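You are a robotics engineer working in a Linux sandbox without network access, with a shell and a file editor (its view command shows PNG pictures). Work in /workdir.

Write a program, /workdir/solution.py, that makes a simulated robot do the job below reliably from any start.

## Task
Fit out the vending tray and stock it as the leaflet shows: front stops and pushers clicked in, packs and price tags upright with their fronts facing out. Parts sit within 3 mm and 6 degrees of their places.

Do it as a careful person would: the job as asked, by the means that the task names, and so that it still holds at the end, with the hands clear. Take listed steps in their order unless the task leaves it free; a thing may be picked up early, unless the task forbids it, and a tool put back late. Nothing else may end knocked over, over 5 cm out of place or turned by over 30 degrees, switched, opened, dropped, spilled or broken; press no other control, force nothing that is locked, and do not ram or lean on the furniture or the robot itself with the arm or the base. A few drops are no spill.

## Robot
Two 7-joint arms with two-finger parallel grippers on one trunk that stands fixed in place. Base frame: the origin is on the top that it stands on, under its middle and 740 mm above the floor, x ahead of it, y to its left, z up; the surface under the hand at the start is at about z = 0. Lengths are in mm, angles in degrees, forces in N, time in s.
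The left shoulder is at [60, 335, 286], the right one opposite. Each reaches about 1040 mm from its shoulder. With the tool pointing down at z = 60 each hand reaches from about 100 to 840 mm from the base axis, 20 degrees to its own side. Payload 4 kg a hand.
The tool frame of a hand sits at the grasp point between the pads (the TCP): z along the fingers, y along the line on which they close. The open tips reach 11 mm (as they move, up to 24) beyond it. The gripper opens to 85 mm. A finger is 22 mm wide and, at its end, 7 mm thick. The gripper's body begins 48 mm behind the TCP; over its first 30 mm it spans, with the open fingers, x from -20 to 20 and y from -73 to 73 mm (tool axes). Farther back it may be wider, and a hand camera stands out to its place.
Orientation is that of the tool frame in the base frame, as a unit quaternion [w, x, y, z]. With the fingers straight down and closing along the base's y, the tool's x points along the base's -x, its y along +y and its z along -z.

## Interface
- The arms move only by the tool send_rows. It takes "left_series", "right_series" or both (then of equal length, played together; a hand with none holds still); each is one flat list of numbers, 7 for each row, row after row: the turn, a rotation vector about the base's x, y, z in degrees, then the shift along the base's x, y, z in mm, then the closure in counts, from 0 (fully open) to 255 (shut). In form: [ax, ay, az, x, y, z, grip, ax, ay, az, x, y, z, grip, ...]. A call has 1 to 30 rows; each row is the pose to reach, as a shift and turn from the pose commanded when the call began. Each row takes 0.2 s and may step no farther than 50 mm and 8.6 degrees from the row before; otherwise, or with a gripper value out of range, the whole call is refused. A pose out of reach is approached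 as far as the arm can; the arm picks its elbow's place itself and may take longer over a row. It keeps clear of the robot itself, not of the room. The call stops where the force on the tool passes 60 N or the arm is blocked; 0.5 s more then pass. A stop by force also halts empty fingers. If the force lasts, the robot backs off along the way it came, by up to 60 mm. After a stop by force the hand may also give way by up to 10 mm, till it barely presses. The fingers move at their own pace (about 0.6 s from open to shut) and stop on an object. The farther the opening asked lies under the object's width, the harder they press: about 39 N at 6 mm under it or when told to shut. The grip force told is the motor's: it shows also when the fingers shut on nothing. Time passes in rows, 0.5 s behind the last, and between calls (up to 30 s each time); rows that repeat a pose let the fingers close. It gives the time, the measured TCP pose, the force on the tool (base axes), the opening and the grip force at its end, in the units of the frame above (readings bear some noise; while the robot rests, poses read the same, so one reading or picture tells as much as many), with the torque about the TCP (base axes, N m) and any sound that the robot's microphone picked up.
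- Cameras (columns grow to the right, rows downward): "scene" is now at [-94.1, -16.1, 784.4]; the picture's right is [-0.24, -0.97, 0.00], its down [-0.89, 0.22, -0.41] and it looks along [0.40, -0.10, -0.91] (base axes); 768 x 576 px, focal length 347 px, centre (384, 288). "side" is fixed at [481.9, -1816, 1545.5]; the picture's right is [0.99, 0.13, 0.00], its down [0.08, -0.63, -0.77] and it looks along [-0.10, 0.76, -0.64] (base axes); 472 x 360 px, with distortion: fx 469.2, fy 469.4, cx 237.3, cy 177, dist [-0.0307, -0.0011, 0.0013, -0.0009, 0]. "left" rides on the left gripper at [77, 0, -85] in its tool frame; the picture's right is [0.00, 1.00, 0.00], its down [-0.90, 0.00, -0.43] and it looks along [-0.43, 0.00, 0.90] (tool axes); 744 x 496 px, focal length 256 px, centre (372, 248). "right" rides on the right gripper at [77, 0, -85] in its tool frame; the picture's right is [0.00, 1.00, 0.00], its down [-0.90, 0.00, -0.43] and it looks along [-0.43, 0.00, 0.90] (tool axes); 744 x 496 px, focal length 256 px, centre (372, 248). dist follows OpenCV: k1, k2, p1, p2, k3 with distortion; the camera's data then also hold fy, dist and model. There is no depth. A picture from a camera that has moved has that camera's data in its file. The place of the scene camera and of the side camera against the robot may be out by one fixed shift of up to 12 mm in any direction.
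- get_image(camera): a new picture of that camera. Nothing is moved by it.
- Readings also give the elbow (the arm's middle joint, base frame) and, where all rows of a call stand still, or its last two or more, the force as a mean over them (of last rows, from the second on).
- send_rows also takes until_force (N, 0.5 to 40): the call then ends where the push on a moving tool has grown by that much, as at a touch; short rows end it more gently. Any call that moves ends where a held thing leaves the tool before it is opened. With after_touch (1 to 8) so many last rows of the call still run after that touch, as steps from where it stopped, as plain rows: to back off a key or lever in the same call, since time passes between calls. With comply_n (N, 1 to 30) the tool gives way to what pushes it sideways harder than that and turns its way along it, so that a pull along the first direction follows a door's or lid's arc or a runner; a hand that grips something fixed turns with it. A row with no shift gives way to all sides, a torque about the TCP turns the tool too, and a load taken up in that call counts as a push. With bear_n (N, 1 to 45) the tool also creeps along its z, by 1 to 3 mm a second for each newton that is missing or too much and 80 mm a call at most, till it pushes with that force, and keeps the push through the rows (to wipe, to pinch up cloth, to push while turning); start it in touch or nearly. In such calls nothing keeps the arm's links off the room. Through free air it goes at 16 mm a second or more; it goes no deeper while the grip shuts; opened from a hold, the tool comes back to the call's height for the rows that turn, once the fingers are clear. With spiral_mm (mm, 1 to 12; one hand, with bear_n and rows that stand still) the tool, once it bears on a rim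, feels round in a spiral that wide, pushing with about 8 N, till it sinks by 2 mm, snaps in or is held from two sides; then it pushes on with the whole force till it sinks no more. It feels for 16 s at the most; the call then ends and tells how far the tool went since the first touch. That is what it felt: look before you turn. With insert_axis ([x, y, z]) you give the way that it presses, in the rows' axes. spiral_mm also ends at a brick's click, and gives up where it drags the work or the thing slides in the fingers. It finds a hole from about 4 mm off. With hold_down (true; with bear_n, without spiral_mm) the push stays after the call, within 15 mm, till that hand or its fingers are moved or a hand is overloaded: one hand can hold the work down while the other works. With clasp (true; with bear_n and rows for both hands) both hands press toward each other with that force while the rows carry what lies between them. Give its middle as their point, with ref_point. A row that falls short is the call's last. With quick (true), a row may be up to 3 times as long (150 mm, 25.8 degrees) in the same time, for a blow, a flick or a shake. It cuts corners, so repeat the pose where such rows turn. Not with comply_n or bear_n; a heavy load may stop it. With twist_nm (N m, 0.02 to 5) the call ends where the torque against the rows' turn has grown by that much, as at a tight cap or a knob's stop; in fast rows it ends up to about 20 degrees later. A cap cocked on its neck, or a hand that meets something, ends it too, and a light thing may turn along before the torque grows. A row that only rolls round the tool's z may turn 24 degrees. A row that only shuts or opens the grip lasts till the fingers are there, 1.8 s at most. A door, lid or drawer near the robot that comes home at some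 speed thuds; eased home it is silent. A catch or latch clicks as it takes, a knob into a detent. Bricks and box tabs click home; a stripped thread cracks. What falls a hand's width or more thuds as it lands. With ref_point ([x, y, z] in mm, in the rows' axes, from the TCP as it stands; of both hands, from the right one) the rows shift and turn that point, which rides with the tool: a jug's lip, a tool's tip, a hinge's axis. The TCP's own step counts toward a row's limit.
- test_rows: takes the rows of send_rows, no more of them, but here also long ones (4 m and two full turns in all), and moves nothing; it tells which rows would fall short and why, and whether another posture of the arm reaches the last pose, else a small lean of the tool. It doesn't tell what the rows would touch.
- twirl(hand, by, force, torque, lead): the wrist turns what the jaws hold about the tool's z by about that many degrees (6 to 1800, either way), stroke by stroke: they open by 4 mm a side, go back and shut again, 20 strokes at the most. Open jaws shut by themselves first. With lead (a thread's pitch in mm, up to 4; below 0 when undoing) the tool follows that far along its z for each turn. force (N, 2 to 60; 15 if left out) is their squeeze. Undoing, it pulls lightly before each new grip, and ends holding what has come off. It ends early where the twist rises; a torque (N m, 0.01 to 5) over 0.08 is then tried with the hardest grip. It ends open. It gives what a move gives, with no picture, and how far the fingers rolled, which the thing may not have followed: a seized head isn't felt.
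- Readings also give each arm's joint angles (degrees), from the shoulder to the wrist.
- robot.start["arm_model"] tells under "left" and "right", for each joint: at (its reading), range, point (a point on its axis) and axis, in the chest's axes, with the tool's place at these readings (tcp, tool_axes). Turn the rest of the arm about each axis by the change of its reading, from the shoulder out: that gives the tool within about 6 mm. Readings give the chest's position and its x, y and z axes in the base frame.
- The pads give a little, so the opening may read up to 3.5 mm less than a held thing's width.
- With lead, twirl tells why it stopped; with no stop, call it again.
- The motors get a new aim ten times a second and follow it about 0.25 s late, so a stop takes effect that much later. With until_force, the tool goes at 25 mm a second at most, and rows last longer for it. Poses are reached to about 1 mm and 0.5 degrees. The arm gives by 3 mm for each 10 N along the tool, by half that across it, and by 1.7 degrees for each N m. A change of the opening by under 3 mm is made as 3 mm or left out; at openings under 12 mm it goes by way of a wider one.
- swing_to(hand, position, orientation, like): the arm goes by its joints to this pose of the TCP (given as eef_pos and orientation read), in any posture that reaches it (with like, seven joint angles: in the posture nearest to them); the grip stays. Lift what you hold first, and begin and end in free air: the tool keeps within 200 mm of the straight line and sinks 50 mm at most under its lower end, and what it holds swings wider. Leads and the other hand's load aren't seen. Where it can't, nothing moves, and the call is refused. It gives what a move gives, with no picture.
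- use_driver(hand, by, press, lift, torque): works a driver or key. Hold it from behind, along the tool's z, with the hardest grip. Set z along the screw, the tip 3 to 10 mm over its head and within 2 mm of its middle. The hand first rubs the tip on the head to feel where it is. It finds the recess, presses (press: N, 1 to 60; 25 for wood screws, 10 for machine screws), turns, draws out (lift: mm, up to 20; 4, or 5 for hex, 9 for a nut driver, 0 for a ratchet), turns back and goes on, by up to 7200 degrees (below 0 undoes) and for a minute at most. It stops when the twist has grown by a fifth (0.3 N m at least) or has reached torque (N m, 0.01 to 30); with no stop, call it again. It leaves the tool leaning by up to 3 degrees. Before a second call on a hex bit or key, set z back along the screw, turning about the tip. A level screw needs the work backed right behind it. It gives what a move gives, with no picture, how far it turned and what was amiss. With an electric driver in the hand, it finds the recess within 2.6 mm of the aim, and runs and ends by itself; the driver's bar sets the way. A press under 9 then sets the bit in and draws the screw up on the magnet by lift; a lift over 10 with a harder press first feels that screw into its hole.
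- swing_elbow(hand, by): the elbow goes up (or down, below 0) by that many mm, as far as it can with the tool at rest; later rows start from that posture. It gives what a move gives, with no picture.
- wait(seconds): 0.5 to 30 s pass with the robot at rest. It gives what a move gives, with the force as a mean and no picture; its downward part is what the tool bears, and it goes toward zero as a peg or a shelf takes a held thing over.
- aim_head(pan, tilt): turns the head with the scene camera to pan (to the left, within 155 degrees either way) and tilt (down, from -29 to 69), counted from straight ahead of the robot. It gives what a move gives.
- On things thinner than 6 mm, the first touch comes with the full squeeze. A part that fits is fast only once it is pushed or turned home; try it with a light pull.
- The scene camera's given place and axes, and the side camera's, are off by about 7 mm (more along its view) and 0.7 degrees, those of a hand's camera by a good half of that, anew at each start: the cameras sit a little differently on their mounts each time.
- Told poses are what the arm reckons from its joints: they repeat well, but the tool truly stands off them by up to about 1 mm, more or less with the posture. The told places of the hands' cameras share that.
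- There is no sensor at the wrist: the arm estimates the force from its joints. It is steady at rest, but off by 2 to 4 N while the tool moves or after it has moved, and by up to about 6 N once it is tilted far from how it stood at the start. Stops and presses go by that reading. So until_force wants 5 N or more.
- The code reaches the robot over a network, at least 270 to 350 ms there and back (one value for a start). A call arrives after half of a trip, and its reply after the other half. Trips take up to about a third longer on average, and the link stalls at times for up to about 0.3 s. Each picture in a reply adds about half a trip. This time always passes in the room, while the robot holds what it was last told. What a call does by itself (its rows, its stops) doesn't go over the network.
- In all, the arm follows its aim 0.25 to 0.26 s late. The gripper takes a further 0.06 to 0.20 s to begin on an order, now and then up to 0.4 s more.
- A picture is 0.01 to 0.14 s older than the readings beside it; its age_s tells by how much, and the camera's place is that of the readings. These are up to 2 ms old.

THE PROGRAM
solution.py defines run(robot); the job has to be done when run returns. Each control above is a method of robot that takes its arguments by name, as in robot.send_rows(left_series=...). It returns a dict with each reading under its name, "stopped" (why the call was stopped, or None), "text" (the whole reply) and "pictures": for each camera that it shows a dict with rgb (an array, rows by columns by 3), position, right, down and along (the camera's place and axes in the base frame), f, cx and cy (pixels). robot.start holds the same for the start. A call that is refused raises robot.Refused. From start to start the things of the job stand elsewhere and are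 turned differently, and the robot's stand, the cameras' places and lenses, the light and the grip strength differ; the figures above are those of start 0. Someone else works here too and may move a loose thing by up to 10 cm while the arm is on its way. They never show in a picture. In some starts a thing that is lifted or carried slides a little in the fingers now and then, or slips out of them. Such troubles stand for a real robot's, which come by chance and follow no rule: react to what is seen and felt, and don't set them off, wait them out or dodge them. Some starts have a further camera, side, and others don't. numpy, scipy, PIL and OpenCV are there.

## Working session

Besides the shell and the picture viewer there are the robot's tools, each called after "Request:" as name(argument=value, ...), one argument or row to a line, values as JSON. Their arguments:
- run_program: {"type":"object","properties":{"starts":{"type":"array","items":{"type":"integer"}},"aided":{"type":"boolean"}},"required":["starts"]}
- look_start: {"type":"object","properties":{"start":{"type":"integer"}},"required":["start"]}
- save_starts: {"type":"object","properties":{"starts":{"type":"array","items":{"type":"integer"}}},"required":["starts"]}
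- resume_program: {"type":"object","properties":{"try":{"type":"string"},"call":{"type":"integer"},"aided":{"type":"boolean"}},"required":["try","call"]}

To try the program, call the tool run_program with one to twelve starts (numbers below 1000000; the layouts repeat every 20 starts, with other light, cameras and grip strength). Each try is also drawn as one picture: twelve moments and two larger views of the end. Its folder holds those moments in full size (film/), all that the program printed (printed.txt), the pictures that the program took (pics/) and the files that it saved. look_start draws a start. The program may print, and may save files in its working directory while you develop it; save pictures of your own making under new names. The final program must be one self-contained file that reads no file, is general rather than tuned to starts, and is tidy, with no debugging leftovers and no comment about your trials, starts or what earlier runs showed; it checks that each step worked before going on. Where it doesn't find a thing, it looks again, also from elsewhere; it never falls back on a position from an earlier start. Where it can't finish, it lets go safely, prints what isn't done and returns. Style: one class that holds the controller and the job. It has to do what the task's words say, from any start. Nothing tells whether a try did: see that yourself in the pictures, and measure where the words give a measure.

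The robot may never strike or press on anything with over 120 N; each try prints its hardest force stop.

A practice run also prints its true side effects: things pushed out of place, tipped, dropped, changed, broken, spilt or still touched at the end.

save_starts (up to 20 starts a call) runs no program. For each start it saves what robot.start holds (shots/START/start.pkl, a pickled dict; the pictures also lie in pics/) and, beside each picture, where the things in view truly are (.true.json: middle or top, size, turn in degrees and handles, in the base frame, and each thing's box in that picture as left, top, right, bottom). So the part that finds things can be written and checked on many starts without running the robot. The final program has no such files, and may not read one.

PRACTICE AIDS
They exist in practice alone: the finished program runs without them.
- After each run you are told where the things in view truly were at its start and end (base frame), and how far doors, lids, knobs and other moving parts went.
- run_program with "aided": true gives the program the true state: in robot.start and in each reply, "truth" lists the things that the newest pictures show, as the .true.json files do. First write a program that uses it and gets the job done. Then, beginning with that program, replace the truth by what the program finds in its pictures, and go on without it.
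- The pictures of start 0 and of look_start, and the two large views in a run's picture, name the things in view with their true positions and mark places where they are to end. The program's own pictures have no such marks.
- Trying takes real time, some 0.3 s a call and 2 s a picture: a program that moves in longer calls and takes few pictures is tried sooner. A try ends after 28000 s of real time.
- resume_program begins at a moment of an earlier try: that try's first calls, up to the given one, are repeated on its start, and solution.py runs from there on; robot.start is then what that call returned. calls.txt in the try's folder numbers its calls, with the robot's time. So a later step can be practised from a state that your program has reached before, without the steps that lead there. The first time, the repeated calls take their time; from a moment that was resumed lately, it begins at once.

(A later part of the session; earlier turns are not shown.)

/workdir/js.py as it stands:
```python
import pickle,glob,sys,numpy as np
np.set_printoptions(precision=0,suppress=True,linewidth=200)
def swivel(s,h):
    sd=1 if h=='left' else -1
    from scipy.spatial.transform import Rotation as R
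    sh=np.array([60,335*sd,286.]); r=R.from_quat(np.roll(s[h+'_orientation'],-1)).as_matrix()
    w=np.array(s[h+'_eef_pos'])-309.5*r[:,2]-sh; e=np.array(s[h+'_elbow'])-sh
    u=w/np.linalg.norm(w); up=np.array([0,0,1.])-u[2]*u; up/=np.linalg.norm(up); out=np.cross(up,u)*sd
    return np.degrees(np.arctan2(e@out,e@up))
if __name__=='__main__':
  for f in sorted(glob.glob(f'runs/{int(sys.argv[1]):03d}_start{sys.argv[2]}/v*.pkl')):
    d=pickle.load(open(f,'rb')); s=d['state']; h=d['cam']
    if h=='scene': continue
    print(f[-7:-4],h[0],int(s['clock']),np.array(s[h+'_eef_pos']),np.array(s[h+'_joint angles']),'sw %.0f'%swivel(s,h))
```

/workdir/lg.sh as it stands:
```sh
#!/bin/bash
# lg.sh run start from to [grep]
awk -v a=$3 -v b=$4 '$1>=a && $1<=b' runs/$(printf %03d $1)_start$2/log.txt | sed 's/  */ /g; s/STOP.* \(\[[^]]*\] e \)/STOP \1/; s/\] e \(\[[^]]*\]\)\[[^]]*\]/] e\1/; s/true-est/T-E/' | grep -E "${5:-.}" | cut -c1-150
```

```bash
cd /workdir; grep -n "== fill" runs/011_start0/log.txt | tail -8; ./lg.sh 11 0 1000 1210 | head -170
```

```text
678: 927.5 == fill red price tag at x -100, y 0 call 393
709: 965.5 == fill teal price tag at x -100, y -70 call 411
737: 997.8 == fill purple small pack at x -22, y 70 call 428
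768:1032.7 == fill purple small pack at x -49, y 70 call 445
771:1032.7 == fill purple small pack at x -49, y 70 call 445
810:1085.6 == fill teal small pack at x -22, y -70 call 469
841:1119.9 == fill teal small pack at x -49, y -70 call 486
869:1154.5 == fill red large pack at x -36, y 0 call 503
1004.9 l 20 [ 145.8 -272.5 145.6] e[ 0.3 -0.3 0.6] F [-0.1 -0.8 -0.6] g 64.4 0.1
1004.9 look 87 left call 430
1004.9 note purple small pack [ 136.4 -276. 37. ] t0 m0.89 sh1.00 L9 T-E [ 1.6 -1. 0. ] yaw -0 tilt 0
1004.9 note purple small pack [ 163.1 -351.5 37. ] t0 m0.85 sh1.00 L0 T-E [ 0.9 -1.5 0. ] yaw -1 tilt 0
1004.9 plan left 0.3 [ 144.3 -270.6 72.7] lean 15 open 64 cpu 0.5
1007.6 l 1 [ 144.6 -270.3 127.5] e[ 0.3 0.3 -0.2] F [0. 0.6 0.4] g 64.4 0.1
1007.6 look 88 left call 432
1007.6 note purple small pack [ 136.4 -275.8 36.9] t0 m0.88 sh1.00 L11 T-E [ 1.6 -1.2 0.1] yaw -0 tilt 0
1007.6 note purple small pack [ 163.1 -351.3 37. ] t0 m0.83 sh1.00 L0 T-E [ 0.9 -1.7 0. ] yaw -1 tilt 0
1007.6 plan left 0.3 [ 144.4 -270.4 72.7] lean 15 open 64 cpu 0.5
1010.5 l 1 [ 144.8 -269.9 123.2] e[ 0.4 0.5 -0.5] F [-0.8 0.2 -0.2] g 64.4 0.1
1013.9 l 13 9 [ 144.9 -270.6 72.3] e[ 0.5 -0.2 -0.4] F [ 1. 0.5 -0.4] g 64.4 0.0
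1015.5 l 2 [ 144.9 -270.7 72.8] e[ 0.5 -0.3 0.1] F [ 1. 0. -0.7] g 50.1 18.4
1017.1 l 4 [ 144.8 -270.7 118.1] e[-0.1 0. 0.3] F [ 1.2 0.5 -1.6] g 50.1 18.7
1020.6 l 12 [271.4 -28.8 142.7] e[ 0.1 0.4 -0.1] F [ 1.4 0.1 -1. ] g 50.1 18.7
1020.6 look 89 left call 438 HELD T-E [ 0.5 -0.1 0.1] yaw -0 tilt 0
1020.6 tray [0.5 0.1 0. ][0. 0. 0.] 
1022.3 l 1 [271.7 -29.1 140.9] e[-0.1 0. 0.1] F [-0.5 -0.2 -2. ] g 50.1 18.8
1023.4 l 1 8 [271.7 -29.1 139.2] e[-0.1 0. 0.4] F [-0.5 0.2 -2.4] g 50.1 18.7
1028.3 l 20 7 STOP [271.6 -29.4 85.2] e[-0.2 -0.3 5.4] F [-0.7 1.2 0.7] g 50.1 18.9
1028.3 LOW [-0.2 -0.3 0.4]
1029.8 l 2 [271.6 -29.4 85.1] e[ 0. 0. -0.1] F [-0.7 0.5 0.4] g 57.2 0.0
1031.4 l 3 [272.3 -29.1 130.3] e[0.7 0.3 0.2] F [-0.3 -0.7 -0.3] g 57.2 0.0
1032.7 l 2 [272.7 -73.5 149.9] e[ 0. 0.6 -0.4] F [-0.2 0.5 -0.8] g 57.2 0.0
1032.7 look 90 left call 445
1032.7 tray [-0.1 -0. 0. ][ 0. 0. -0.] 
1032.7 FIT purple small pack m0.76 sh0.75 L2 [-0.4 -0.3 0. ] 0.1 T-E [ 1.2 -0.8 0. ] yaw -0 tilt 0
1032.7 OK purple small pack at x -22, y 70
1032.7 == fill purple small pack at x -49, y 70 call 445
1032.7 plan left 2.5 [ 169.6 -353.7 72.1] lean 0 open 64 cpu 0.5
1032.7 !! pick no clear way for the left hand
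1032.7 == fill purple small pack at x -49, y 70 call 445
1032.7 - free_hands
1032.7 - search
1032.7 plan right 3.7 [ 174.4 -355.5 71.9] lean 30 open 64 cpu 0.5
1041.1 l 19 [301. 619.7 299.7] e[ 1. -0.3 -0.3] F [ 0. -0.3 -1. ] g 63.2 0.1
1046.8 r 20 [ 174.4 -355.7 144.9] e[ 0. -0.2 -0.1] F [ 0.6 -0.3 1.2] g 63.6 0.2
1046.8 look 91 right call 448
1046.8 note purple small pack [ 163.8 -352.1 37. ] t0 m0.85 sh1.00 L11 T-E [ 0.2 -0.9 0. ] yaw -0 tilt 0
1046.8 plan right 2.9 [ 175.1 -356.3 71.9] lean 30 open 64 cpu 0.5
1049.4 r 1 [ 174.6 -356.8 126.7] e[-0.5 -0.5 -0.2] F [ 1. -0.9 1. ] g 63.6 0.0
1049.4 look 92 right call 450
1049.4 note purple small pack [ 163.8 -352.2 37. ] t0 m0.89 sh1.00 L13 T-E [ 0.2 -0.8 0. ] yaw -1 tilt 0
1049.4 plan right 2.9 [ 175.1 -356.3 71.9] lean 30 open 64 cpu 0.5
1052.1 r 1 [ 175.1 -356.7 123.3] e[ 0. -0.4 0.4] F [1. 0.2 0.8] g 63.6 0.0
1055.6 r 13 9 [ 175.3 -356.7 72.1] e[ 0.2 -0.4 0.2] F [ 1.3 -0.9 0.1] g 63.6 0.0
1057.3 r 2 [ 175.4 -356.7 72.2] e[ 0.3 -0.4 0.3] F [ 1.2 -1. 0.1] g 50.1 18.7
1059.0 r 4 [ 175.2 -356.9 117.4] e[-0.2 -0.2 0.2] F [ 0.2 -1. -0.4] g 50.1 18.9
1063.0 r 15 [246.7 -28.9 166.5] e[-0.1 0.4 0.3] F [ 1. -0.5 0. ] g 50.1 18.3
1063.0 look 93 right call 456 HELD T-E [ 0.8 -1.1 -1.3] yaw -0 tilt 0
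1063.0 tray [1.2 0.4 0. ][0. 0. 0.1] 
1064.7 r 1 [247.9 -29.2 163.9] e[-0. -0.2 -0.3] F [ 0. -1. -1.1] g 50.1 18.9
1065.8 r 1 8 [247.9 -29.4 162. ] e[-0. -0.4 -0.2] F [ 0.1 -1. -0.9] g 50.1 19.1
1071.6 r 28 7 STOP [247.6 -29. 97.1] e[-0.3 -0. 17.9] F [-0.5 -0.5 0.5] g 50.1 18.6
1073.7 r 6 [246.6 -28.9 94.4] e[ 0. -0.8 0.8] F [-1.2 -1.2 2.7] g 50.1 18.3
1074.8 r 1 [246.6 -28.9 94.4] e[0. 0. 0.] F [-1.4 -1.3 3. ] g 50.1 18.8
1074.8 STIR True [-0.3 -0. 12.9] -> [-1.3 0.1 10.2] 3s
1076.5 r 6 7 STOP [246.1 -29.3 92.6] e[-0.5 -0.4 13.4] F [-1.4 0.5 0.4] g 50.1 18.6
1078.6 r 6 [246.2 -28.6 89. ] e[ 1.1 -0.2 -0.1] F [ 1.2 0.2 -0.1] g 50.1 19.1
1079.6 r 1 [247. -28.6 88.9] e[ 0.8 0. -0.1] F [ 0.8 -0.4 1.6] g 50.1 18.9
1079.6 STIR True [-1.8 -0.3 8.4] -> [-0.9 0.4 4.7] 3s
1081.2 r 4 7 STOP [247. -28.6 87.3] e[0.8 0. 8.1] F [ 1.1 -1.2 -0.9] g 50.1 18.9
1081.2 LOW [-0.9 0.4 3.1]
1082.6 r 2 [247.1 -28.6 88.4] e[0.1 0. 1.1] F [ 1.2 -1.2 1.1] g 57.6 0.1
1084.3 r 4 [247.1 -28.9 134. ] e[ 0. -0.3 0.6] F [ 1.7 -1. -0.1] g 57.6 0.0
1085.6 r 2 [247.2 -74. 155.4] e[-0.1 -0.1 1.1] F [ 0.6 -0.4 0.6] g 57.6 0.1
1085.6 look 94 right call 469
1085.6 tray [ 0.1 -0. 0. ][0. 0. 0.] 
1085.6 FIT purple small pack m0.71 sh0.37 L0 [-0.5 -0.4 0. ] 0.1 T-E [-1.6 -0.9 0. ] yaw -0 tilt 0
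1085.6 OK purple small pack at x -49, y 70
1085.6 == fill teal small pack at x -22, y -70 call 469
1085.6 plan right 0.9 [ 417.3 -278.2 72.1] lean 0 open 64 cpu 0.8
1085.6 plan right 1.1 [ 318.6 -367.5 72.7] lean 15 open 64 cpu 0.6
1091.2 r 7 [ 417.4 -277.7 145.6] e[0.1 0.5 0.6] F [-0.8 -1. -0.1] g 63.6 0.2
1091.2 look 95 right call 471
1091.2 note teal small pack [ 424.2 -278.6 37. ] t0 m0.75 sh1.00 L2 T-E [-0.2 -1.4 0. ] yaw -0 tilt 0
1091.2 note red large pack [ 435.2 -386.1 52.5] t0 m0.83 sh1.00 L9 T-E [-0.2 -0.9 0.5] yaw -1 tilt 0
1091.2 plan right 0.1 [ 417.2 -277.9 72.1] lean 0 open 64 cpu 0.8
1094.7 r 1 [ 416.7 -277.6 128. ] e[-0.5 0.3 0.9] F [0.3 0.3 1.2] g 63.6 0.0
1094.7 look 96 right call 473
1094.7 note teal small pack [ 424.1 -278.6 37. ] t0 m0.76 sh1.00 L3 T-E [-0.1 -1.4 0. ] yaw -0 tilt 0
1094.7 note red large pack [ 435.1 -386.1 52.5] t0 m0.83 sh1.00 L10 T-E [-0.1 -0.9 0.5] yaw -1 tilt 0
1094.7 plan right 0.1 [ 417.1 -277.9 72.1] lean 0 open 64 cpu 0.8
1097.3 r 1 [ 417. -277.8 122.9] e[-0.1 0.1 -0.2] F [0.6 0.2 1. ] g 63.6 0.1
1100.8 r 13 9 [ 417.4 -278.3 72.5] e[ 0.3 -0.4 0.4] F [ 0.1 -0.6 1. ] g 63.6 0.0
1102.5 r 2 [ 417.7 -278.3 72.8] e[ 0.6 -0.4 0.7] F [ 0.6 -0.2 1.1] g 49.7 9.7
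1104.3 r 4 [ 417.4 -278. 118.5] e[-0.3 0.3 0.7] F [-0.7 -0.4 -1.5] g 49.7 9.4
1107.3 r 10 [ 257.7 -169.3 142.6] e[-0. -0.3 -0.2] F [-0.7 0.1 -0.1] g 49.7 9.6
1107.3 look 97 right call 479 HELD T-E [ 0.1 -0.7 0.2] yaw -0 tilt 0
1107.3 tray [-0.6 -0.2 0. ][ 0. 0. -0.1] 
1109.0 r 1 [ 257. -169.3 140.9] e[-0. -0.2 0.1] F [-0.8 -0.3 0.1] g 49.7 9.3
1110.1 r 1 8 [ 256.8 -169.5 138.7] e[-0.2 -0.4 -0.1] F [-0.1 -0.8 -0.3] g 49.7 9.6
1115.2 r 20 7 STOP [ 257.5 -169.3 84.2] e[ 0.5 -0.2 4.4] F [-0.4 -0.5 -0.2] g 49.7 10.2
1115.2 LOW [ 0.5 -0.2 -0.6]
1116.7 r 2 [ 257.4 -169.4 84.3] e[-0.1 -0.1 0.1] F [-0.3 -0.6 0.3] g 57.6 0.1
1118.3 r 4 [ 257.1 -169.9 129.7] e[-0.3 -0.5 0.4] F [-0.6 -2.2 -0.7] g 57.6 0.0
1119.9 r 2 [ 256.5 -124.7 150.2] e[-0.3 0.2 0.5] F [-1.5 -0.7 -0.1] g 57.6 0.0
1119.9 look 98 right call 486
1119.9 tray [-0.1 -0. 0. ][ 0. 0. -0.] 
1119.9 FIT teal small pack m0.73 sh0.86 L0 [0.3 0.4 0. ] 0.3 T-E [ 0.6 -0.9 0. ] yaw -0 tilt 0
1119.9 OK teal small pack at x -22, y -70
1119.9 == fill teal small pack at x -49, y -70 call 486
1119.9 plan right 1.0 [ 307.8 -358.7 74.8] lean 15 open 64 cpu 0.6
1124.7 r 7 [ 307.6 -358.4 145.7] e[-0.2 0.3 0.7] F [-0.5 -0.1 0.6] g 63.6 0.0
1124.7 look 99 right call 488
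1124.7 note teal small pack [ 311.2 -361.1 37. ] t0 m0.76 sh1.00 L6 T-E [-1.2 -0.9 0. ] yaw -0 tilt 0
1124.7 plan right 0.3 [ 307.9 -358.2 74.8] lean 15 open 64 cpu 0.6
1127.2 r 1 [ 307.8 -357.8 129. ] e[-0.1 0.4 -0.8] F [ 0.3 -0.4 1.8] g 63.6 0.0
1127.2 look 100 right call 490
1127.2 note teal small pack [ 311.2 -361. 37. ] t0 m0.83 sh1.00 L7 T-E [-1.2 -1. 0. ] yaw -0 tilt 0
1127.2 plan right 0.3 [ 307.9 -358.1 74.8] lean 15 open 64 cpu 0.7
1130.6 r 1 [ 308. -358. 126.6] e[0.1 0.1 0.8] F [ 0.1 -0.9 1.7] g 63.6 0.1
1134.0 r 13 9 [ 307.8 -358. 74.9] e[-0.1 0.1 0.1] F [-0.3 -0.9 1.5] g 63.6 0.1
1135.5 r 2 [ 307.8 -358. 75.3] e[-0.1 0.1 0.5] F [-0.2 -1. 1.8] g 49.1 10.8
1137.2 r 4 [ 307.9 -357.9 120.8] e[0.1 0.1 0.5] F [-1.7 0.5 -0.2] g 49.7 10.2
1140.6 r 12 [ 230.7 -169.2 169.5] e[-0.6 0.1 0.2] F [-0.3 -1.5 0.7] g 49.7 10.6
1140.6 look 101 right call 496 HELD T-E [-0.2 -0.9 -0.2] yaw -0 tilt 0
1140.6 tray [0.2 0.6 0. ][0. 0. 0.] 
1142.4 r 1 [ 231.6 -169.4 167.2] e[ 0.1 -0.7 -0.1] F [-0.1 -0.7 0.6] g 49.7 11.2
1143.5 r 1 8 [ 231.8 -168.3 165. ] e[ 0.3 0.4 -0.3] F [ 0.4 -0.4 0.5] g 49.7 10.6
1150.1 r 28 7 STOP [ 231.3 -168.7 87. ] e[-0.2 0. 4.7] F [-0.5 -0.7 1.1] g 49.7 10.9
1150.1 LOW [-0.2 0. -0.3]
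1151.5 r 2 [ 231.3 -168.6 87. ] e[0. 0.1 0. ] F [-0.6 -0.7 1.5] g 57.6 0.1
1153.2 r 4 [ 231.7 -168.7 132.5] e[ 0.4 -0.1 0.5] F [ 0.2 -0.9 -1.2] g 57.6 0.0
1154.5 r 2 [ 231.1 -123.2 153.1] e[-0.4 0.5 0.5] F [-0.1 -0.1 0.3] g 57.6 0.1
1154.5 look 102 right call 503
1154.5 tray [ 0. -0.2 0. ][ 0. 0. -0.] 
1154.5 FIT teal small pack m0.74 sh0.54 L1 [0.1 0.9 0. ] 0.1 T-E [-0.1 -0.1 0. ] yaw -0 tilt 0
1154.5 OK teal small pack at x -49, y -70
1154.5 == fill red large pack at x -36, y 0 call 503
1154.5 plan right 0.5 [ 435.1 -386.1 98.9] lean 0 open 82 cpu 1.0
1160.2 r 8 [ 434.7 -385.1 153.8] e[-0.4 1. -0.1] F [ 0.2 -1.1 0.3] g 81.6 0.2
1160.2 look 103 right call 505
1160.2 note red large pack [ 434.8 -386.1 52.5] t0 m0.86 sh1.00 L4 T-E [ 0.2 -0.9 0.5] yaw -1 tilt 0
1160.2 plan right -0.3 [ 434.8 -386.1 98.9] lean 0 open 82 cpu 0.9
1164.2 r 1 [ 434.9 -387. 149.5] e[ 0.1 -0.9 -0.4] F [ 0.2 -0.8 0.5] g 81.6 0.1
1167.7 r 13 9 [ 435.4 -386.7 99. ] e[ 0.6 -0.6 0.1] F [-0.4 -1.6 1.5] g 81.6 0.0
1169.2 r 2 [ 435.3 -386.5 99.4] e[ 0.5 -0.4 0.5] F [-0.4 -1.2 1.8] g 67.2 11.2
1171.0 r 4 [ 435.6 -386.3 145.1] e[0.3 0.2 0.7] F [-0.2 -1.5 -0.8] g 67.2 9.9
1175.1 r 15 [249.4 -99.1 192.8] e[-0.3 -0.3 -0.6] F [-1. -1.1 -1. ] g 67.2 10.3
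1175.1 look 104 right call 511 HELD T-E [0.1 0. 1.1] yaw -0 tilt 0
1175.1 tray [-0.1 -0.6 0. ][ 0. 0. -0.] 
1176.8 r 1 [ 249.7 -100. 191.2] e[ 0.1 -0.6 -0.2] F [-0.6 -1. -0.3] g 67.2 10.2
1179.0 r 7 8 [249.7 -99.3 165.8] e[0.1 0.1 0.4] F [-1.1 -0.3 -0.6] g 67.2 10.2
1184.1 r 20 7 STOP [249.8 -99.3 111.2] e[0.2 0.1 4.8] F [-1.3 0.6 1.5] g 67.2 10.2
1184.1 LOW [ 0.2 0.1 -0.2]
1185.5 r 2 [249.9 -99.3 111.1] e[ 0.1 0. -0.1] F [-0.5 0.5 1. ] g 75.7 0.0
1187.0 r 3 [250.1 -99.5 156.2] e[ 0.2 -0.2 0.1] F [ 0. -0.9 0.2] g 75.7 0.0
1188.3 r 2 [249.4 -55. 176. ] e[-0.3 -0.5 -0. ] F [-0.6 -0.9 0. ] g 75.7 0.0
1188.3 look 105 right call 518
1188.3 tray [0.1 0.2 0. ][ 0. 0. -0.] 
1188.3 FIT red large pack m0.76 sh0.94 L3 [ 0.2 -0.3 0. ] 0.2 T-E [ 0.5 -0.9 0.5] yaw -0 tilt 0
1188.3 OK red large pack at x -36, y 0
1188.3 - inspect
1188.3 - view_of
1194.5 r 23 [206. -99. 205.1] e[-0.1 0.2 0.1] F [ 0.9 -0.5 0.3] g 84.8 0.1
1194.5 look 106 right call 520
1194.5 - view_of
1200.8 r 23 [284.5 -99.3 204.9] e[ 0.4 -0.1 -0.1] F [ 0.5 -0.3 -0.4] g 84.8 0.1
1200.8 look 107 right call 522
1200.8 tray [0. 0. 0.][0. 0. 0.] same
1200.8 tray [ 0. -0.1 0. ][ 0. 0. -0.] 
1200.8 FIT white divider m0.58 sh0.39 L0 [ 0.4 -0.5 0. ] 0.2 T-E [ 0.6 -0.9 0. ] yaw -0 tilt 0
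1200.8 FIT white divider m0.71 sh0.64 L0 [ 0.8 -0.3 0. ] 0.0 T-E [ 0.6 -0.9 0. ] yaw -0 tilt 0
1200.8 FIT white divider m0.50 sh0.43 L0 [ 0.2 -0.5 0. ] 0.3 T-E [-0.1 -0.9 0. ] yaw -0 tilt 0
1200.8 FIT white divider m0.63 sh0.72 L0 [ 0.4 -0.4 0. ] 0.3 T-E [-0.1 -0.9 0. ] yaw -0 tilt 0
1200.8 FIT white divider m0.44 sh0.44 L0 [0.2 0.4 0. ] 0.1 T-E [1.3 0.1 0. ] yaw -0 tilt 0
1200.8 FIT white divider m0.65 sh0.73 L0 [0.8 0.6 0. ] 0.1 T-E [1.3 0.1 0. ] yaw -0 tilt 0
1200.8 FIT white divider m0.67 sh0.46 L0 [0.3 0.3 0. ] 0.4 T-E [ 0.7 -0.9 0. ] yaw 180 tilt 0
1200.8 FIT white divider m0.75 sh0.63 L0 [0.3 0.2 0. ] 0.4 T-E [ 0.7 -0.9 0. ] yaw 180 tilt 0
```

```bash
cd /workdir && grep -n "SMALL_PACK =\|LARGE_PACK =" -A3 src/b_shapes.py; ./lg.sh 11 13 700 1230 | grep -v "^[0-9.]* [lr] [0-9]* \[\|note" | head -150
```

```text
181:SMALL_PACK = shape("small pack", [slab((-12.5, 12.5), 25, (0, 74))], spacing=4.0, rounding=0.45)
182:LARGE_PACK = shape("large pack", [slab((-25, 25), 34, (0, 105))], spacing=5.0, rounding=0.45)
183-
184-
185-def tip_reach(gap):
 706.1 r 25 [ 312.5 -278.6 145.1] e[0.1 0.1 0.1] F [ 2. -1.7 -0.5] g 64.0 0.0
 706.1 look 70 right call 325
 706.1 plan right 0.3 [ 312.5 -278.7 79.1] lean 0 open 64 cpu 0.7
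 709.0 r 1 [ 312. -278.7 133.6] e[-0.5 0. -0.5] F [ 0.5 -2. 0.5] g 64.0 0.1
 709.0 look 71 right call 327
 709.0 plan right 0.3 [ 312.7 -278.9 79.1] lean 0 open 64 cpu 0.8
 711.8 r 1 [ 312.6 -278.6 130.1] e[-0.1 0.3 0. ] F [ 0.3 -2.3 0.7] g 64.0 0.1
 715.3 r 13 9 [ 313. -278.7 79. ] e[ 0.3 0.2 -0.1] F [ 0.8 -2. 0.4] g 64.0 0.1
 716.8 r 2 [ 313. -278.8 79.4] e[0.3 0.1 0.3] F [ 0.9 -2. 1.1] g 49.3 8.9
 718.4 r 4 [ 314.1 -279.5 124.7] e[ 1.1 -0.7 0.3] F [-1.6 2.3 -0.8] g 49.3 9.2
 722.8 r 17 [ 312.9 -120.1 149.3] e[-0.9 -0.5 -0.1] F [ 0.1 -0.1 -1.5] g 49.3 9.5
 722.8 look 72 right call 333 HELD T-E [0.4 0.1 0.1] yaw -0 tilt 0
 722.8 tray [0.1 0. 0. ][ 0. 0. -0.] 
 724.5 r 1 [ 314.2 -119.3 147.3] e[ 0.3 0.3 -0.1] F [-0.2 -1.1 -1.7] g 49.3 9.3
 725.5 r 1 8 [ 314.2 -119. 145.2] e[ 0.3 0.6 -0.2] F [ 0.8 -2. -0.8] g 49.3 8.9
 730.5 r 20 7 STOP [ 314.5 -119.2 91.2] e[0.6 0.4 4.8] F [1.9 0.2 0.5] g 49.3 9.9
 730.5 LOW [ 0.6 0.4 -0.2]
 732.0 r 2 [ 314.5 -119.1 91.1] e[ 0. 0.1 -0.1] F [1.9 0.5 0.3] g 57.6 0.1
 733.4 r 3 [ 313.6 -119.2 136.4] e[-0.9 -0.1 0.3] F [ 0.2 -0.7 -2.1] g 57.6 0.1
 734.7 r 2 [312.7 -74.5 156.4] e[-1.2 -0.3 -0.1] F [ 0.2 -1.5 -0.9] g 57.6 0.0
 734.7 look 73 right call 340
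 734.7 tray [0. 0.2 0. ][0. 0. 0.] 
 734.7 FIT teal small pack m0.79 sh0.82 L1 [ 1.1 0.8 -0. ] 0.2 T-E [1.1 0.4 0. ] yaw 0 tilt 0
 734.7 OK teal small pack at x -22, y -70
 734.7 == fill teal small pack at x -49, y -70 call 340
 734.7 plan right 2.3 [ 454.6 -259. 70.9] lean 15 open 58 cpu 0.8
 739.4 r 6 [ 454.9 -258.6 145.1] e[0.3 0.4 0.1] F [0.6 0. 0.5] g 57.6 0.0
 739.4 look 74 right call 342
 739.4 plan right 1.5 [ 455. -258.9 70.9] lean 15 open 58 cpu 0.7
 742.7 r 1 [ 454.9 -259.3 125.6] e[-0.1 -0.4 -0.3] F [ 2.3 -1.4 2.1] g 57.6 0.1
 742.7 look 75 right call 344
 742.7 plan right 1.5 [ 454.8 -258.8 70.9] lean 15 open 58 cpu 0.8
 745.5 r 1 [ 454.7 -259.1 122.5] e[-0.1 -0.3 0.6] F [ 2. -1.6 2.3] g 57.6 0.1
 749.0 r 13 9 [ 455.1 -259. 70.6] e[ 0.3 -0.2 -0.3] F [ 0.4 -0.5 1.8] g 57.6 0.1
 750.4 r 2 [ 455.1 -259.1 71. ] e[ 0.3 -0.3 0.1] F [ 0.3 -0.5 2.4] g 49.3 9.7
 752.0 r 4 [ 455.2 -258.9 116.2] e[0.1 0.2 0.2] F [ 1.6 1. -2.3] g 49.3 9.5
 755.3 r 11 [ 302.6 -119.5 164.8] e[-0.5 -0.1 -0.2] F [0.1 1.4 3. ] g 49.3 10.3
 755.3 look 76 right call 350 HELD T-E [ 0.1 -0.5 0.2] yaw 0 tilt 0
 755.3 tray [ 0.2 -0.1 0. ][ 0. 0. -0.] 
 756.9 r 1 [ 303.8 -119.7 163.1] e[ 0.5 -0.2 0.1] F [-0.3 1.6 3.8] g 49.3 9.8
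 757.9 r 1 8 [ 303.6 -120. 160.5] e[ 0.3 -0.5 -0.5] F [0.1 1.2 3.2] g 49.3 9.7
 763.0 r 28 7 STOP [ 303.5 -119.7 107.2] e[ 0.2 -0.2 29.2] F [ 0.2 -0.9 -0.6] g 49.5 11.2
 765.1 r 6 [ 303.3 -118.4 106.3] e[0.8 0.4 2.6] F [ 2.3 -1.2 5.2] g 49.5 11.9
 767.1 r 6 [ 304.5 -120.1 105.7] e[-0.9 -1.1 2. ] F [-0.3 -2.4 4.7] g 49.5 12.2
 769.2 r 6 [ 301.8 -119.6 105.1] e[0.7 1. 1.4] F [2.2 1.2 4.4] g 49.5 11.9
 770.2 r 1 [ 301.8 -119.7 105.1] e[ 0. -0.1 0. ] F [2. 0. 2.] g 49.5 11.9
 770.2 STIR True [ 0.2 -0.2 24.2] -> [-1.5 -0.2 22.1] 7s
 771.6 r 10 7 STOP [ 301.9 -119.9 104.4] e[ 0.1 -0.3 26.4] F [ 0.2 0. -0.8] g 49.5 11.7
 773.7 r 6 [ 301.5 -118.6 102.8] e[0.6 0.4 1.9] F [ 0.8 -1.5 3.8] g 49.5 11.9
 774.7 r 1 [ 301.3 -118.6 103.3] e[-0.2 0. 0.5] F [ 0.4 -0.7 -0.8] g 49.5 12.0
 774.7 STIR True [-1.4 -0.4 21.4] -> [-2. 0.9 20.3] 3s
 776.1 r 9 7 STOP [ 302. -118.3 102.5] e[ 0.5 0.3 24.5] F [-0.5 0. 0.7] g 49.5 12.1
 778.1 r 6 [ 301.4 -118.4 101.2] e[ 0.4 -1. 2.2] F [-0.8 -2.2 6.6] g 49.5 12.2
 780.2 r 6 [ 302.6 -118.3 100.6] e[-1.3 -0.7 1.6] F [-3.4 -1.4 5.8] g 49.5 11.7
 781.2 r 1 [ 302.6 -118.2 100.7] e[0. 0.1 0.1] F [-1.7 0. 0.9] g 49.5 11.9
 781.2 STIR True [-1.3 1.2 19.5] -> [-0.7 1.3 17.7] 5s
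 782.6 r 8 7 STOP [ 302.6 -118.4 100. ] e[ 0. -0.1 22. ] F [-0.7 0.4 -0.1] g 49.5 11.7
 784.7 r 6 [ 301.4 -117.9 99. ] e[-0.2 -0.4 2.5] F [ 0.4 -1.5 5.9] g 49.5 12.2
 786.7 r 6 [ 303.8 -117.9 98.3] e[-0.7 -0.2 1.8] F [-1.1 -0.4 6.4] g 49.5 12.1
 787.7 r 1 [ 303.8 -117.9 98.3] e[0. 0. 0.] F [0.1 0.8 1.6] g 49.5 11.4
 787.7 STIR True [-0.7 1.1 17. ] -> [ 0.5 1.6 15.3] 5s
 789.1 r 7 7 STOP [ 303.7 -118. 98.1] e[-0.1 -0.1 20.1] F [0.7 0.1 0.1] g 49.5 12.1
 791.1 r 6 [ 303.3 -117.6 97. ] e[ 0.6 -0.5 2.4] F [ 1. -2.6 6.4] g 49.5 12.3
 793.2 r 6 [ 304.8 -117.7 96.3] e[-0.8 -0.4 1.7] F [-0.9 -1.2 4.7] g 49.5 11.9
 794.2 r 1 [ 304.9 -117.5 96.3] e[0.1 0.2 0. ] F [ 0.4 0. -0.5] g 49.5 11.6
 794.2 STIR True [ 0.4 1.5 15.1] -> [ 1.6 2. 13.3] 5s
 794.2 LOW [ 1.6 2. 13.3]
 794.2 !! seat the small pack does not go into its place
 794.2 == fill teal small pack at x -49, y -70 call 372
 794.2 - free_hands
 797.2 r 11 14 [ 304.6 -117.1 146.5] e[-0.3 0.4 0.2] F [ 1. -0.2 -2.1] g 49.5 11.3
 797.2 - put_down
 802.0 r 15 [ 327.3 -304.7 91. ] e[-1. 0.9 -0. ] F [-0.6 -1.6 0.7] g 49.5 11.8
 804.0 r 18 7 STOP [ 328. -304.9 84.1] e[-0.3 0.7 28.1] F [ 0.8 -0.4 0.9] g 49.5 11.5
 805.5 r 2 [ 328. -305. 84.1] e[ 0. -0.1 0. ] F [ 0.8 -0.5 1.6] g 58.1 0.1
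 807.2 r 4 [ 327.8 -305.4 129.6] e[-0.2 -0.4 0.5] F [ 0.7 2.7 -1.8] g 58.1 0.0
 807.2 - search
 807.2 plan right 0.7 [ 316.1 -325.3 85.2] lean 0 open 64 cpu 0.6
 810.0 r 4 [ 316.1 -325.8 144.9] e[-0. -0.5 -0.1] F [ 1.2 1.9 -1. ] g 64.0 0.0
 810.0 look 77 right call 379
 810.0 plan right 0.8 [ 322.8 -303. 72.1] lean 0 open 64 cpu 0.7
 815.4 r 12 [ 323.4 -303.7 145.4] e[ 0.6 -0.7 0.4] F [ 0.5 -0.1 -0.9] g 64.0 0.1
 815.4 look 78 right call 381
 815.4 plan right 0.6 [ 330.7 -301.1 72.1] lean 0 open 64 cpu 0.6
 820.3 r 12 [ 330.4 -301.2 144.9] e[-0.3 -0.1 -0.1] F [0.4 0.4 1.1] g 64.0 0.0
 820.3 look 79 right call 383
 820.3 plan right 0.1 [ 330.5 -300.8 72.1] lean 0 open 64 cpu 0.6
 823.0 r 1 [ 330.5 -300.8 126.5] e[ 0. -0. -0.6] F [ 1. -1. 1.8] g 64.0 0.1
 823.0 look 80 right call 385
 823.0 plan right 0.1 [ 330.5 -301. 72.1] lean 0 open 64 cpu 0.6
 825.7 r 1 [ 330.9 -300.8 123.2] e[0.4 0.2 0.1] F [ 1.5 -0.5 1.9] g 64.0 0.0
 829.2 r 13 9 [ 330.7 -300.7 71.9] e[ 0.2 0.3 -0.2] F [-0.4 0.6 1.6] g 64.0 0.1
 830.9 r 2 [ 330.9 -300.7 72.2] e[0.4 0.3 0.1] F [-0.2 0.6 1.4] g 49.5 10.2
 832.6 r 4 [ 331.3 -300.5 117.6] e[0.4 0.2 0.4] F [ 0.5 -1. -2.4] g 49.5 10.0
 836.5 r 14 [ 280.3 -118.6 165.8] e[ 0.3 0.8 -0.4] F [ 1. -0.4 -1. ] g 49.5 10.0
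 836.5 look 81 right call 391 HELD T-E [-0.7 -0.2 0.4] yaw 0 tilt 0
 836.5 tray [-0.2 0.1 0. ][0. 0. 0.] 
 838.2 r 1 [ 279.1 -120.1 163.9] e[-0.8 -0.7 -0.3] F [ 1.2 0.5 -1.4] g 49.5 10.3
 839.2 r 1 8 [ 280.2 -119.2 162.2] e[0.3 0.2 0. ] F [ 1.6 0. -0.8] g 49.5 10.1
 843.8 r 28 7 STOP [ 280.1 -119.1 114.1] e[ 0.2 0.3 34.9] F [ 0.7 -0.5 -1.1] g 49.5 10.4
 845.8 r 6 [ 280.2 -118.8 112.4] e[ 1.1 -0.6 1.8] F [ 1.6 -1.9 5.1] g 49.5 10.4
 846.8 r 1 [ 280. -119.4 112.5] e[-0.2 -0.6 0.1] F [0.6 0.4 0.6] g 49.5 10.6
 846.8 STIR True [ 0.2 0.3 29.9] -> [ 0.1 -0. 28.3] 3s
 848.3 r 12 7 STOP [ 280. -119.3 112. ] e[-0.2 -0.5 32.8] F [ 0.2 -1. -0.4] g 49.5 13.3
 850.4 r 6 [ 280. -118.5 111.1] e[ 1. -0.1 2.6] F [ 1.1 -2.1 5.5] g 49.5 12.9
 852.4 r 6 [ 282.4 -118.9 110.5] e[ 0.5 -0.3 2. ] F [-0.1 -2.2 5.4] g 49.5 13.6
 854.5 r 6 [ 278.4 -118.9 110.3] e[0.8 1.3 1.8] F [2.5 2.1 2.9] g 49.5 13.0
 855.5 r 1 [ 278.1 -119.3 110.3] e[-0.3 -0.4 0. ] F [1.5 0.5 1. ] g 49.5 12.9
 855.5 STIR True [ 0.1 0.1 27.8] -> [-1.8 0.1 26.1] 7s
 856.9 r 11 7 STOP [ 279.4 -118.8 110.5] e[ 1. 0.1 31.3] F [ 1.4 -0.6 -1.3] g 49.5 13.1
 859.0 r 6 [ 278.2 -118. 108.3] e[-0.2 -0.1 1.3] F [ 1.7 -2.3 3.7] g 49.5 13.0
 860.0 r 1 [ 277.2 -117.9 108.2] e[-1. 0.1 -0.1] F [ 0.9 -0.4 1.1] g 49.5 12.9
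 860.0 STIR True [-0.5 0.6 26.3] -> [-2.7 1.5 24. ] 3s
 861.4 r 10 7 STOP [ 277.4 -117.7 108.3] e[-0.8 0.3 29.1] F [ 0.9 -1. -2.3] g 49.5 12.1
 863.5 r 6 [ 277.3 -117. 106.1] e[ 0.9 -0.2 1.3] F [ 2.2 -1.4 3.1] g 49.5 12.6
 864.5 r 1 [ 277.3 -117. 106.1] e[0. 0. 0.] F [ 2. -0.9 0.2] g 49.5 13.1
 864.5 STIR True [-2.5 1.7 24.1] -> [-2.6 2.4 21.9] 3s
 865.9 r 9 7 STOP [ 277.3 -117.1 105.9] e[ 0. -0.1 26.7] F [ 2.4 0.8 -1.6] g 49.5 12.8
 868.0 r 6 [ 276.8 -116.4 104.3] e[ 0.5 -0.2 1.9] F [2.8 0.5 2.7] g 49.5 13.3
 869.1 r 1 [ 276.9 -116.4 104.3] e[0.1 0. 0. ] F [ 2.3 1. -0.1] g 49.5 12.6
 869.1 STIR True [-2.6 2.3 21.7] -> [-3. 3. 20.1] 3s
 869.1 LOW [-3. 3. 20.1]
 869.1 !! seat the small pack does not go into its place
 869.1 == fill teal small pack at x -49, y -70 call 410
 869.1 - free_hands
 872.2 r 11 14 [ 277.1 -116.9 154.7] e[ 0.2 -0.5 0.4] F [ 0.6 1.1 -2.9] g 49.5 12.8
 872.2 - put_down
 877.1 r 16 [ 556.6 -274.4 92.2] e[-0.1 -0.1 0. ] F [ 1. -1.3 -1.8] g 49.5 13.0
 880.5 r 18 7 STOP [ 556.8 -274.4 72.6] e[ 0.1 -0.1 15.4] F [-0.2 0.2 -0.1] g 49.5 13.3
 882.1 r 2 [ 556.8 -274.3 72.6] e[0. 0.1 0. ] F [0.1 0.2 0. ] g 58.1 0.1
 883.8 r 4 [ 556.5 -274.6 118.2] e[-0.3 -0.3 0.6] F [ 1.3 0.3 -2.7] g 58.1 0.2
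 883.8 - search
 883.8 plan right 0.2 [ 556.6 -273.9 72.1] lean 0 open 64 cpu 0.6
 890.7 r 25 [ 556.5 -273.9 144.3] e[-0.1 0. -0.7] F [-0.7 -0.2 -1.8] g 64.0 0.1
 890.7 look 82 right call 417
 890.7 plan right -0.3 [ 544.2 -252. 72.1] lean 0 open 64 cpu 0.6
 893.6 r 1 [ 544.5 -252. 126.9] e[ 0.3 -0. -0.2] F [ 1.5 -1.8 2. ] g 64.0 0.1
 893.6 look 83 right call 419
 893.6 plan right -0.3 [ 543.8 -251.7 72.1] lean 0 open 64 cpu 0.6
 896.6 r 1 [ 543.5 -252.2 123.2] e[-0.3 -0.5 0.1] F [ 0.4 -1.2 2.1] g 64.0 0.1
 900.0 r 13 9 [ 543.2 -251.3 71.5] e[-0.6 0.4 -0.6] F [1.8 0.4 2.4] g 64.0 0.0
 901.7 r 2 [ 543.4 -251.4 71.9] e[-0.4 0.3 -0.2] F [1.8 0.3 2.9] g 49.5 9.5
 903.4 r 3 [ 543.5 -251.8 116.5] e[ 0.1 -0.4 -0.4] F [ 0.5 1. -1.3] g 49.5 8.9
 907.1 r 14 [ 278.1 -119.1 165.9] e[-0.9 0.3 0. ] F [ 1. 0.9 -0.7] g 49.5 8.8
 907.1 look 84 right call 425 HELD T-E [0.5 0.3 0. ] yaw 1 tilt 0
 907.1 tray [-0. -0.2 0. ][0. 0. 0.] 
 908.8 r 1 [ 279.4 -118.8 163.4] e[ 0.4 0.7 -0.5] F [ 0.4 0.4 -0.3] g 49.5 8.7
 909.9 r 1 8 [ 279.5 -119.7 161.5] e[ 0.5 -0.2 -0.4] F [ 0.6 -0.1 -0.2] g 49.5 9.0
 916.5 r 28 7 STOP [ 278.5 -119.9 84.1] e[-0.5 -0.4 5.2] F [1.2 0.3 1.6] g 49.5 9.0
 916.5 LOW [-0.5 -0.4 0.2]
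```

```bash
cd /workdir && cat src/b_shapes.py
```

```text
# ---------------------------------------------------------------- shapes

CORNERS = np.array(list(itertools.product((-1.0, 1.0), repeat=3)))
CIRCLE = turn("z", np.arange(0, 360, 36))[:, :3, 0]
NO_BOXES = np.zeros((0, 4, 4))


def block(x, y, z, pose=np.eye(4)):
    """A box from three (low, high) spans, as its middle pose with the half sizes in the last row."""
    spans = np.array([x, y, z], float)
    box = pose @ shift(*spans.mean(1))
    box[3, :3] = np.abs(spans[:, 1] - spans[:, 0]) / 2
    return box


def placed(pose, boxes):
    """Boxes moved by a pose; a stack of poses gives a stack of sets."""
    pose = np.asarray(pose)[..., None, :, :]
    moved = np.broadcast_to(boxes, np.broadcast_shapes(pose.shape, boxes.shape)).copy()
    moved[..., :3, :] = pose[..., :3, :3] @ boxes[..., :3, :]
    moved[..., :3, 3] += pose[..., :3, 3]
    return moved


def grown(boxes, margin):
    boxes = boxes.copy()
    boxes[..., 3, :3] += margin
    return boxes


def corners(boxes):
    local = CORNERS * boxes[..., None, 3, :3]
    return local @ np.swapaxes(boxes[..., :3, :3], -1, -2) + boxes[..., None, :3, 3]


def box_distance(points, boxes):
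    """Distance of each point to each box; negative inside."""
    local = np.einsum("...mi,mij->...mj", points[..., None, :] - boxes[:, :3, 3], boxes[:, :3, :3])
    out = np.abs(local) - boxes[:, 3, :3]
    return np.linalg.norm(np.maximum(out, 0), axis=-1) + np.minimum(out.max(-1), 0)


def clearance(moving, fixed, enough=30.0):
    """Least gap, by separating axes, from each of a stack of box sets to a fixed set of boxes."""
    sets = moving.reshape(-1, *moving.shape[-3:])
    gaps = np.full(len(sets), enough)
    rough = box_distance(sets[..., :3, 3], fixed) - np.linalg.norm(sets[..., 3, :3], axis=-1)[..., None]
    which, i, j = np.nonzero(rough < enough)
    if len(which):
        a, b = sets[which, i], fixed[j]
        axes_a, axes_b = np.swapaxes(a[:, :3, :3], 1, 2), np.swapaxes(b[:, :3, :3], 1, 2)
        across = np.cross(axes_a[:, :, None], axes_b[:, None]).reshape(-1, 9, 3)
        axes = np.concatenate([axes_a, axes_b, unit(across)], 1)
        gap = (np.abs(axes @ (a[:, :3, 3:] - b[:, :3, 3:]))
               - np.abs(axes @ a[:, :3, :3]) @ a[:, 3, :3, None]
               - np.abs(axes @ b[:, :3, :3]) @ b[:, 3, :3, None])[..., 0]
        gap[np.linalg.norm(axes, axis=-1) < 0.5] = -np.inf
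        np.minimum.at(gaps, which, gap.max(1))
    return gaps.reshape(moving.shape[:-3])


def box_hits(origin, rays, boxes):
    """Distance along each ray to the first box that it meets."""
    middles = boxes[:, :3, 3] - origin
    miss = np.sum(middles ** 2, 1) - np.maximum(rays @ middles.T, 0) ** 2
    depth = np.full(len(rays), np.inf)
    for box in boxes[np.any(miss < np.sum(boxes[:, 3, :3] ** 2, 1), 0)]:
        start, way = (origin - box[:3, 3]) @ box[:3, :3], box[:3, :3].T @ rays.T + 1e-12
        a, b = (-box[3, :3] - start)[:, None] / way, (box[3, :3] - start)[:, None] / way
        near, far = np.minimum(a, b).max(0), np.maximum(a, b).min(0)
        depth = np.where((near < far) & (near > 0), np.minimum(near, depth), depth)
    return depth


def solid(points):
    """Convex piece: its planes, and its faces as rings of corners."""
    points = np.asarray(points, float)
    planes = np.unique(ConvexHull(points).equations.round(6) + 0.0, axis=0)
    faces = []
    for plane in planes:
        face = points[np.abs(points @ plane[:3] + plane[3]) < 1e-3]
        spokes = face - face.mean(0)
        faces.append(face[np.argsort(np.arctan2(np.cross(spokes[0], spokes) @ plane[:3],
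                                                spokes @ spokes[0]))])
    return Record(points=points, planes=planes, faces=faces)


def prism(outline, half_width):
    return solid([(x, y, z) for x, z in outline for y in (-half_width, half_width)])


def slab(x, half_width, z):
    return prism([(x[0], z[0]), (x[1], z[0]), (x[1], z[1]), (x[0], z[1])], half_width)


def inside(pieces, points):
    return np.any([np.all(points @ p.planes[:, :3].T + p.planes[:, 3] < 0, -1) for p in pieces], 0)


def piece_hits(origin, rays, pieces):
    """Distance along each ray to the first piece that it meets, and the normal of the face met."""
    depth, normal = np.full(len(rays), np.inf), np.zeros((len(rays), 3))
    for piece in pieces:
        slope = piece.planes[:, :3] @ rays.T + 1e-12
        reach = -(piece.planes[:, :3] @ origin + piece.planes[:, 3])[:, None] / slope
        entries = np.where(slope < 0, reach, -np.inf)
        near = entries.max(0)
        first = (near < np.where(slope > 0, reach, np.inf).min(0)) & (near < depth) & (near > 0)
        depth[first], normal[first] = near[first], piece.planes[entries[:, first].argmax(0), :3]
    return depth, normal


def edge_samples(pieces, spacing):
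    """Points along the real edges of a union of convex pieces, with their directions."""
    found = {}
    ring = np.radians(np.arange(11.0, 360.0, 22.5))[:, None]
    for face in (face for piece in pieces for face in piece.faces):
        for a, b in zip(face, np.roll(face, 1, 0)):
            count = max(3, int(np.linalg.norm(b - a) / spacing))
            along = unit(b - a)
            u = unit(np.cross(along, Z if abs(along[2]) < 0.9 else X))
            around = 0.2 * (np.cos(ring) * u + np.sin(ring) * np.cross(along, u))
            for point in a + (b - a) * ((np.arange(count) + 1.0) / (count + 1))[:, None]:
                if inside(pieces, point + around).sum() not in (8, 16):
                    found[tuple(point.round(1))] = np.r_[point, along]
    return np.array(list(found.values()))


def resting_poses(pieces):
    """The poses in which a shape rests on a level top, upright first."""
    points = np.vstack([piece.points for piece in pieces])
    centre = np.average([piece.points.mean(0) for piece in pieces], 0,
                        [ConvexHull(piece.points).volume for piece in pieces])
    hull, poses = solid(points[ConvexHull(points).vertices]), []
    for plane in sorted(hull.planes, key=lambda plane: plane[2]):
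        height = -(centre @ plane[:3] + plane[3])
        if np.all(hull.planes[:, :3] @ (centre + height * plane[:3]) + hull.planes[:, 3] < 1e-3):
            pose = np.eye(4)
            pose[:3, :3] = Rotation.align_vectors([-Z], [plane[:3]])[0].as_matrix()
            spread = apply(pose, points)
            low, high = spread.min(0), spread.max(0)
            poses.append(shift(*-(low + high)[:2] / 2, -low[2]) @ pose)
    return poses


def shape(name, pieces, holes=(), spacing=3.0, plate=False, rounding=0.0):
    """A kind of part. `alike` are the poses that leave its form unchanged; rounded edges show a little inside."""
    points = np.vstack([piece.points for piece in pieces])
    low, high = points.min(0), points.max(0)
    middle = (low + high) / 2
    shown = [solid(middle + (piece.points - middle) * (1 - 2 * rounding / (high - low))) for piece in pieces]
    edges = [edge_samples(shown, spacing)]
    for hole in holes:
        edges.append(np.c_[hole + 3 * CIRCLE, np.cross(Z, CIRCLE)])
    flips = [shift(*middle) @ flip @ shift(*-middle)
             for flip in (np.eye(4), turn("z", 180), turn("x", 180), turn("y", 180))]
    alike = [flip for flip in flips if np.linalg.norm(
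        apply(flip, points)[:, None] - points, axis=-1).min(1).max() < 1e-3]
    rests = []
    for pose in resting_poses(pieces):
        tall = apply(pose, points)[:, 2].max()
        known = any(np.allclose((pose @ flip)[2, :3], rest[2, :3], atol=1e-3)
                    for flip in alike for rest in rests)
        if not known and not (plate and rests and tall > 10):
            rests.append(pose)
    boxes = np.array([block(*np.c_[p.points.min(0), p.points.max(0)]) for p in pieces])
    return Record(name=name, pieces=shown, points=points, size=high - low, middle=middle,
                  edges=np.vstack(edges), holes=np.array(holes), alike=alike, rests=rests, boxes=boxes)


DIVIDER = shape("divider", [prism([(-81.5, 0), (81.5, 0), (81.5, 28), (69.5, 40), (-69.5, 40),
                                   (-81.5, 28)], 2)], spacing=4.0, plate=True)
STOP = shape("front stop", [slab((-7, 7), 25, (0, 6)), slab((4, 7), 25, (6, 30))],
             [(-1.5, y, z) for y in (-13, 13) for z in (0, 6)])
PUSHER = shape("pusher", [slab((-12.5, 12.5), 20, (0, 6)), slab((-12.5, -8.5), 20, (6, 50)),
                          prism([(-8.5, 6), (10.5, 6), (-8.5, 30)], 2)],
               [(4.5, y, z) for y in (-13, 13) for z in (0, 6)])
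TAG = shape("price tag", [slab((-2, 2), 21, (0, 32))], plate=True)
SMALL_PACK = shape("small pack", [slab((-12.5, 12.5), 25, (0, 74))], spacing=4.0, rounding=0.45)
LARGE_PACK = shape("large pack", [slab((-25, 25), 34, (0, 105))], spacing=5.0, rounding=0.45)


def tip_reach(gap):
    """How far the finger tips reach beyond the TCP at this opening."""
    return np.interp(gap, (12, 25, 40, 50, 60, 70, 85), (24.1, 23.7, 22.6, 21.1, 19.1, 16.4, 11.0))


def limb(a, b, half):
    """Box between two points."""
    pose = shift(*a)
    pose[:3, :3] = Rotation.align_vectors([np.subtract(b, a)], [Z])[0].as_matrix()
    return block((-half, half), (-half, half), (0, np.linalg.norm(np.subtract(b, a))), pose)


def link(a, b, half_x, half_thick):
    """Box between two (y, z) points of the tool frame."""
    along = np.subtract(b, a)
    pose = shift(0, *a) @ turn("x", np.degrees(np.arctan2(along[1], along[0])))
    return block((-half_x, half_x), (-4, np.hypot(*along) + 4), (-half_thick, half_thick), pose)


def gripper_boxes(gap):
    """The hand in the tool frame: the two pads first, the camera and the wrist last."""
    y, z = gap / 2, tip_reach(gap)
    knuckle = np.interp(gap, (0, 50, 85), (56, 61, 62)), np.interp(gap, (0, 50, 85), (-64, -75, -87))
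    finger = np.array([block((-11, 11), (y, y + 7), (z - 38, z)),
                       block((-8, 8), (y + 7, y + 11), (z - 38, z - 6)),
                       block((-14, 14), (y + 1, y + 17), (z - 50, z - 30)),
                       block((-14, 14), (y + 10, y + 31), (z - 57, z - 42)),
                       link((y + 8, z - 45), (13, -77), 20, 6),
                       link((y + 26, z - 51), knuckle, 14, 6)])
    fingers = np.stack([finger, placed(turn("z", 180), finger)], 1).reshape(-1, 4, 4)
    return np.concatenate([fingers, [
        block((-20, 20), (-25, 25), (-80, -62)), block((-20, 20), (-66, 66), (-95, -72)),
        block((-38, 38), (-40, 40), (-145, -80)), block((38, 100), (-22, 22), (-125, -80)),
        block((-46, 85), (-47, 47), (-200, -142)), block((-48, 48), (-48, 48), (-360, -200))]])


# ---------------------------------------------------------------- the tray and what is fixed round it

PLATE = 12.0
LANES = {"purple": 70.0, "red": 0.0, "teal": -70.0}
TRAY_BOXES = np.array([
    block((-113, 84), (-154, 154), (0, 4)), block((-107, 79), (-138, 138), (0, PLATE)),
    block((-94, -80.3), (-138, 138), (0, 26)), block((64, 78), (-138, 138), (0, 26))]
    + [block((-105.4, -95.4), (y - 24, y + 24), (0, 26)) for y in LANES.values()]
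    + [block((x - 2.5, x + 2.5), (y + side - 2.5, y + side + 2.5), (0, 20))
       for x in (-73.2, 10.2) for y in LANES.values() for side in (-13, 13)])
RACK, HOLDER = shift(63.6, 260), shift(128.6)
BENCH_BOXES = np.array(
    [block((-58, 58), (-67, 67), (0, 4), RACK), block((-10.5, 10.5), (-114, 114), (0, 4), HOLDER)]
    + [block((x - 5, x + 5), (-67, 67), (0, 17), RACK) for x in (-53, 53)]
    + [block((-5.5, 5.5), (y - 24, y + 24), (0, 14), HOLDER) for y in (-75, 0, 75)])
LEAFLET_BOXES = np.array([block((-6, 8), (-215, 215), (0, 302), turn("y", 30)),
                          block((-8, 6), (-215, 215), (0, 302), shift(297) @ turn("y", -30))])

SHOULDERS = {hand: np.array([60.0, 335.0 * side, 286.0]) for hand, side in SIDE.items()}
TABLE = block((-400, 900), (-900, 900), (-200, 0))
BODY_BOXES = np.array(
    [block((-48, 48), (-48, 48), (0, 90)), block((-50, 72), (-28, 28), (70, 170)),
     limb((0, 0, 150), (-140, 0, 800), 25)]
    + [block((-46, 46), (-46, 46), (0, 330), shift(*shoulder[:2])) for shoulder in SHOULDERS.values()])

# What is printed on fronts, backs and sides: kind, middle from the top, half width and half height.
PACK_FRONTS = {
    "purple": [("text", 0.87, 0.9, 0.08), ("oval", 0.38, 0.6, 0.2), ("oval", 0.70, 0.93, 0.125)],
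    "teal": [("text", 0.32, 0.7, 0.04), ("text", 0.88, 0.9, 0.05), ("panel", 0.145, 0.9, 0.115),
             ("oval", 0.585, 0.62, 0.21)],
    "red": [("text", 0.89, 0.9, 0.06), ("oval", 0.39, 0.61, 0.2), ("panel", 0.705, 0.92, 0.105)]}
PACK_BACK = [("text", 0.13, 0.6, 0.05), ("text", 0.59, 0.7, 0.04), ("panel", 0.37, 0.8, 0.16),
             ("panel", 0.78, 0.6, 0.12)]
PACK_SIDES = [("panel", 0.375, 2, 0.125)]
TAG_FRONT = [("text", 0.12, 0.9, 0.12), ("panel", 0.42, 0.88, 0.2)]
```

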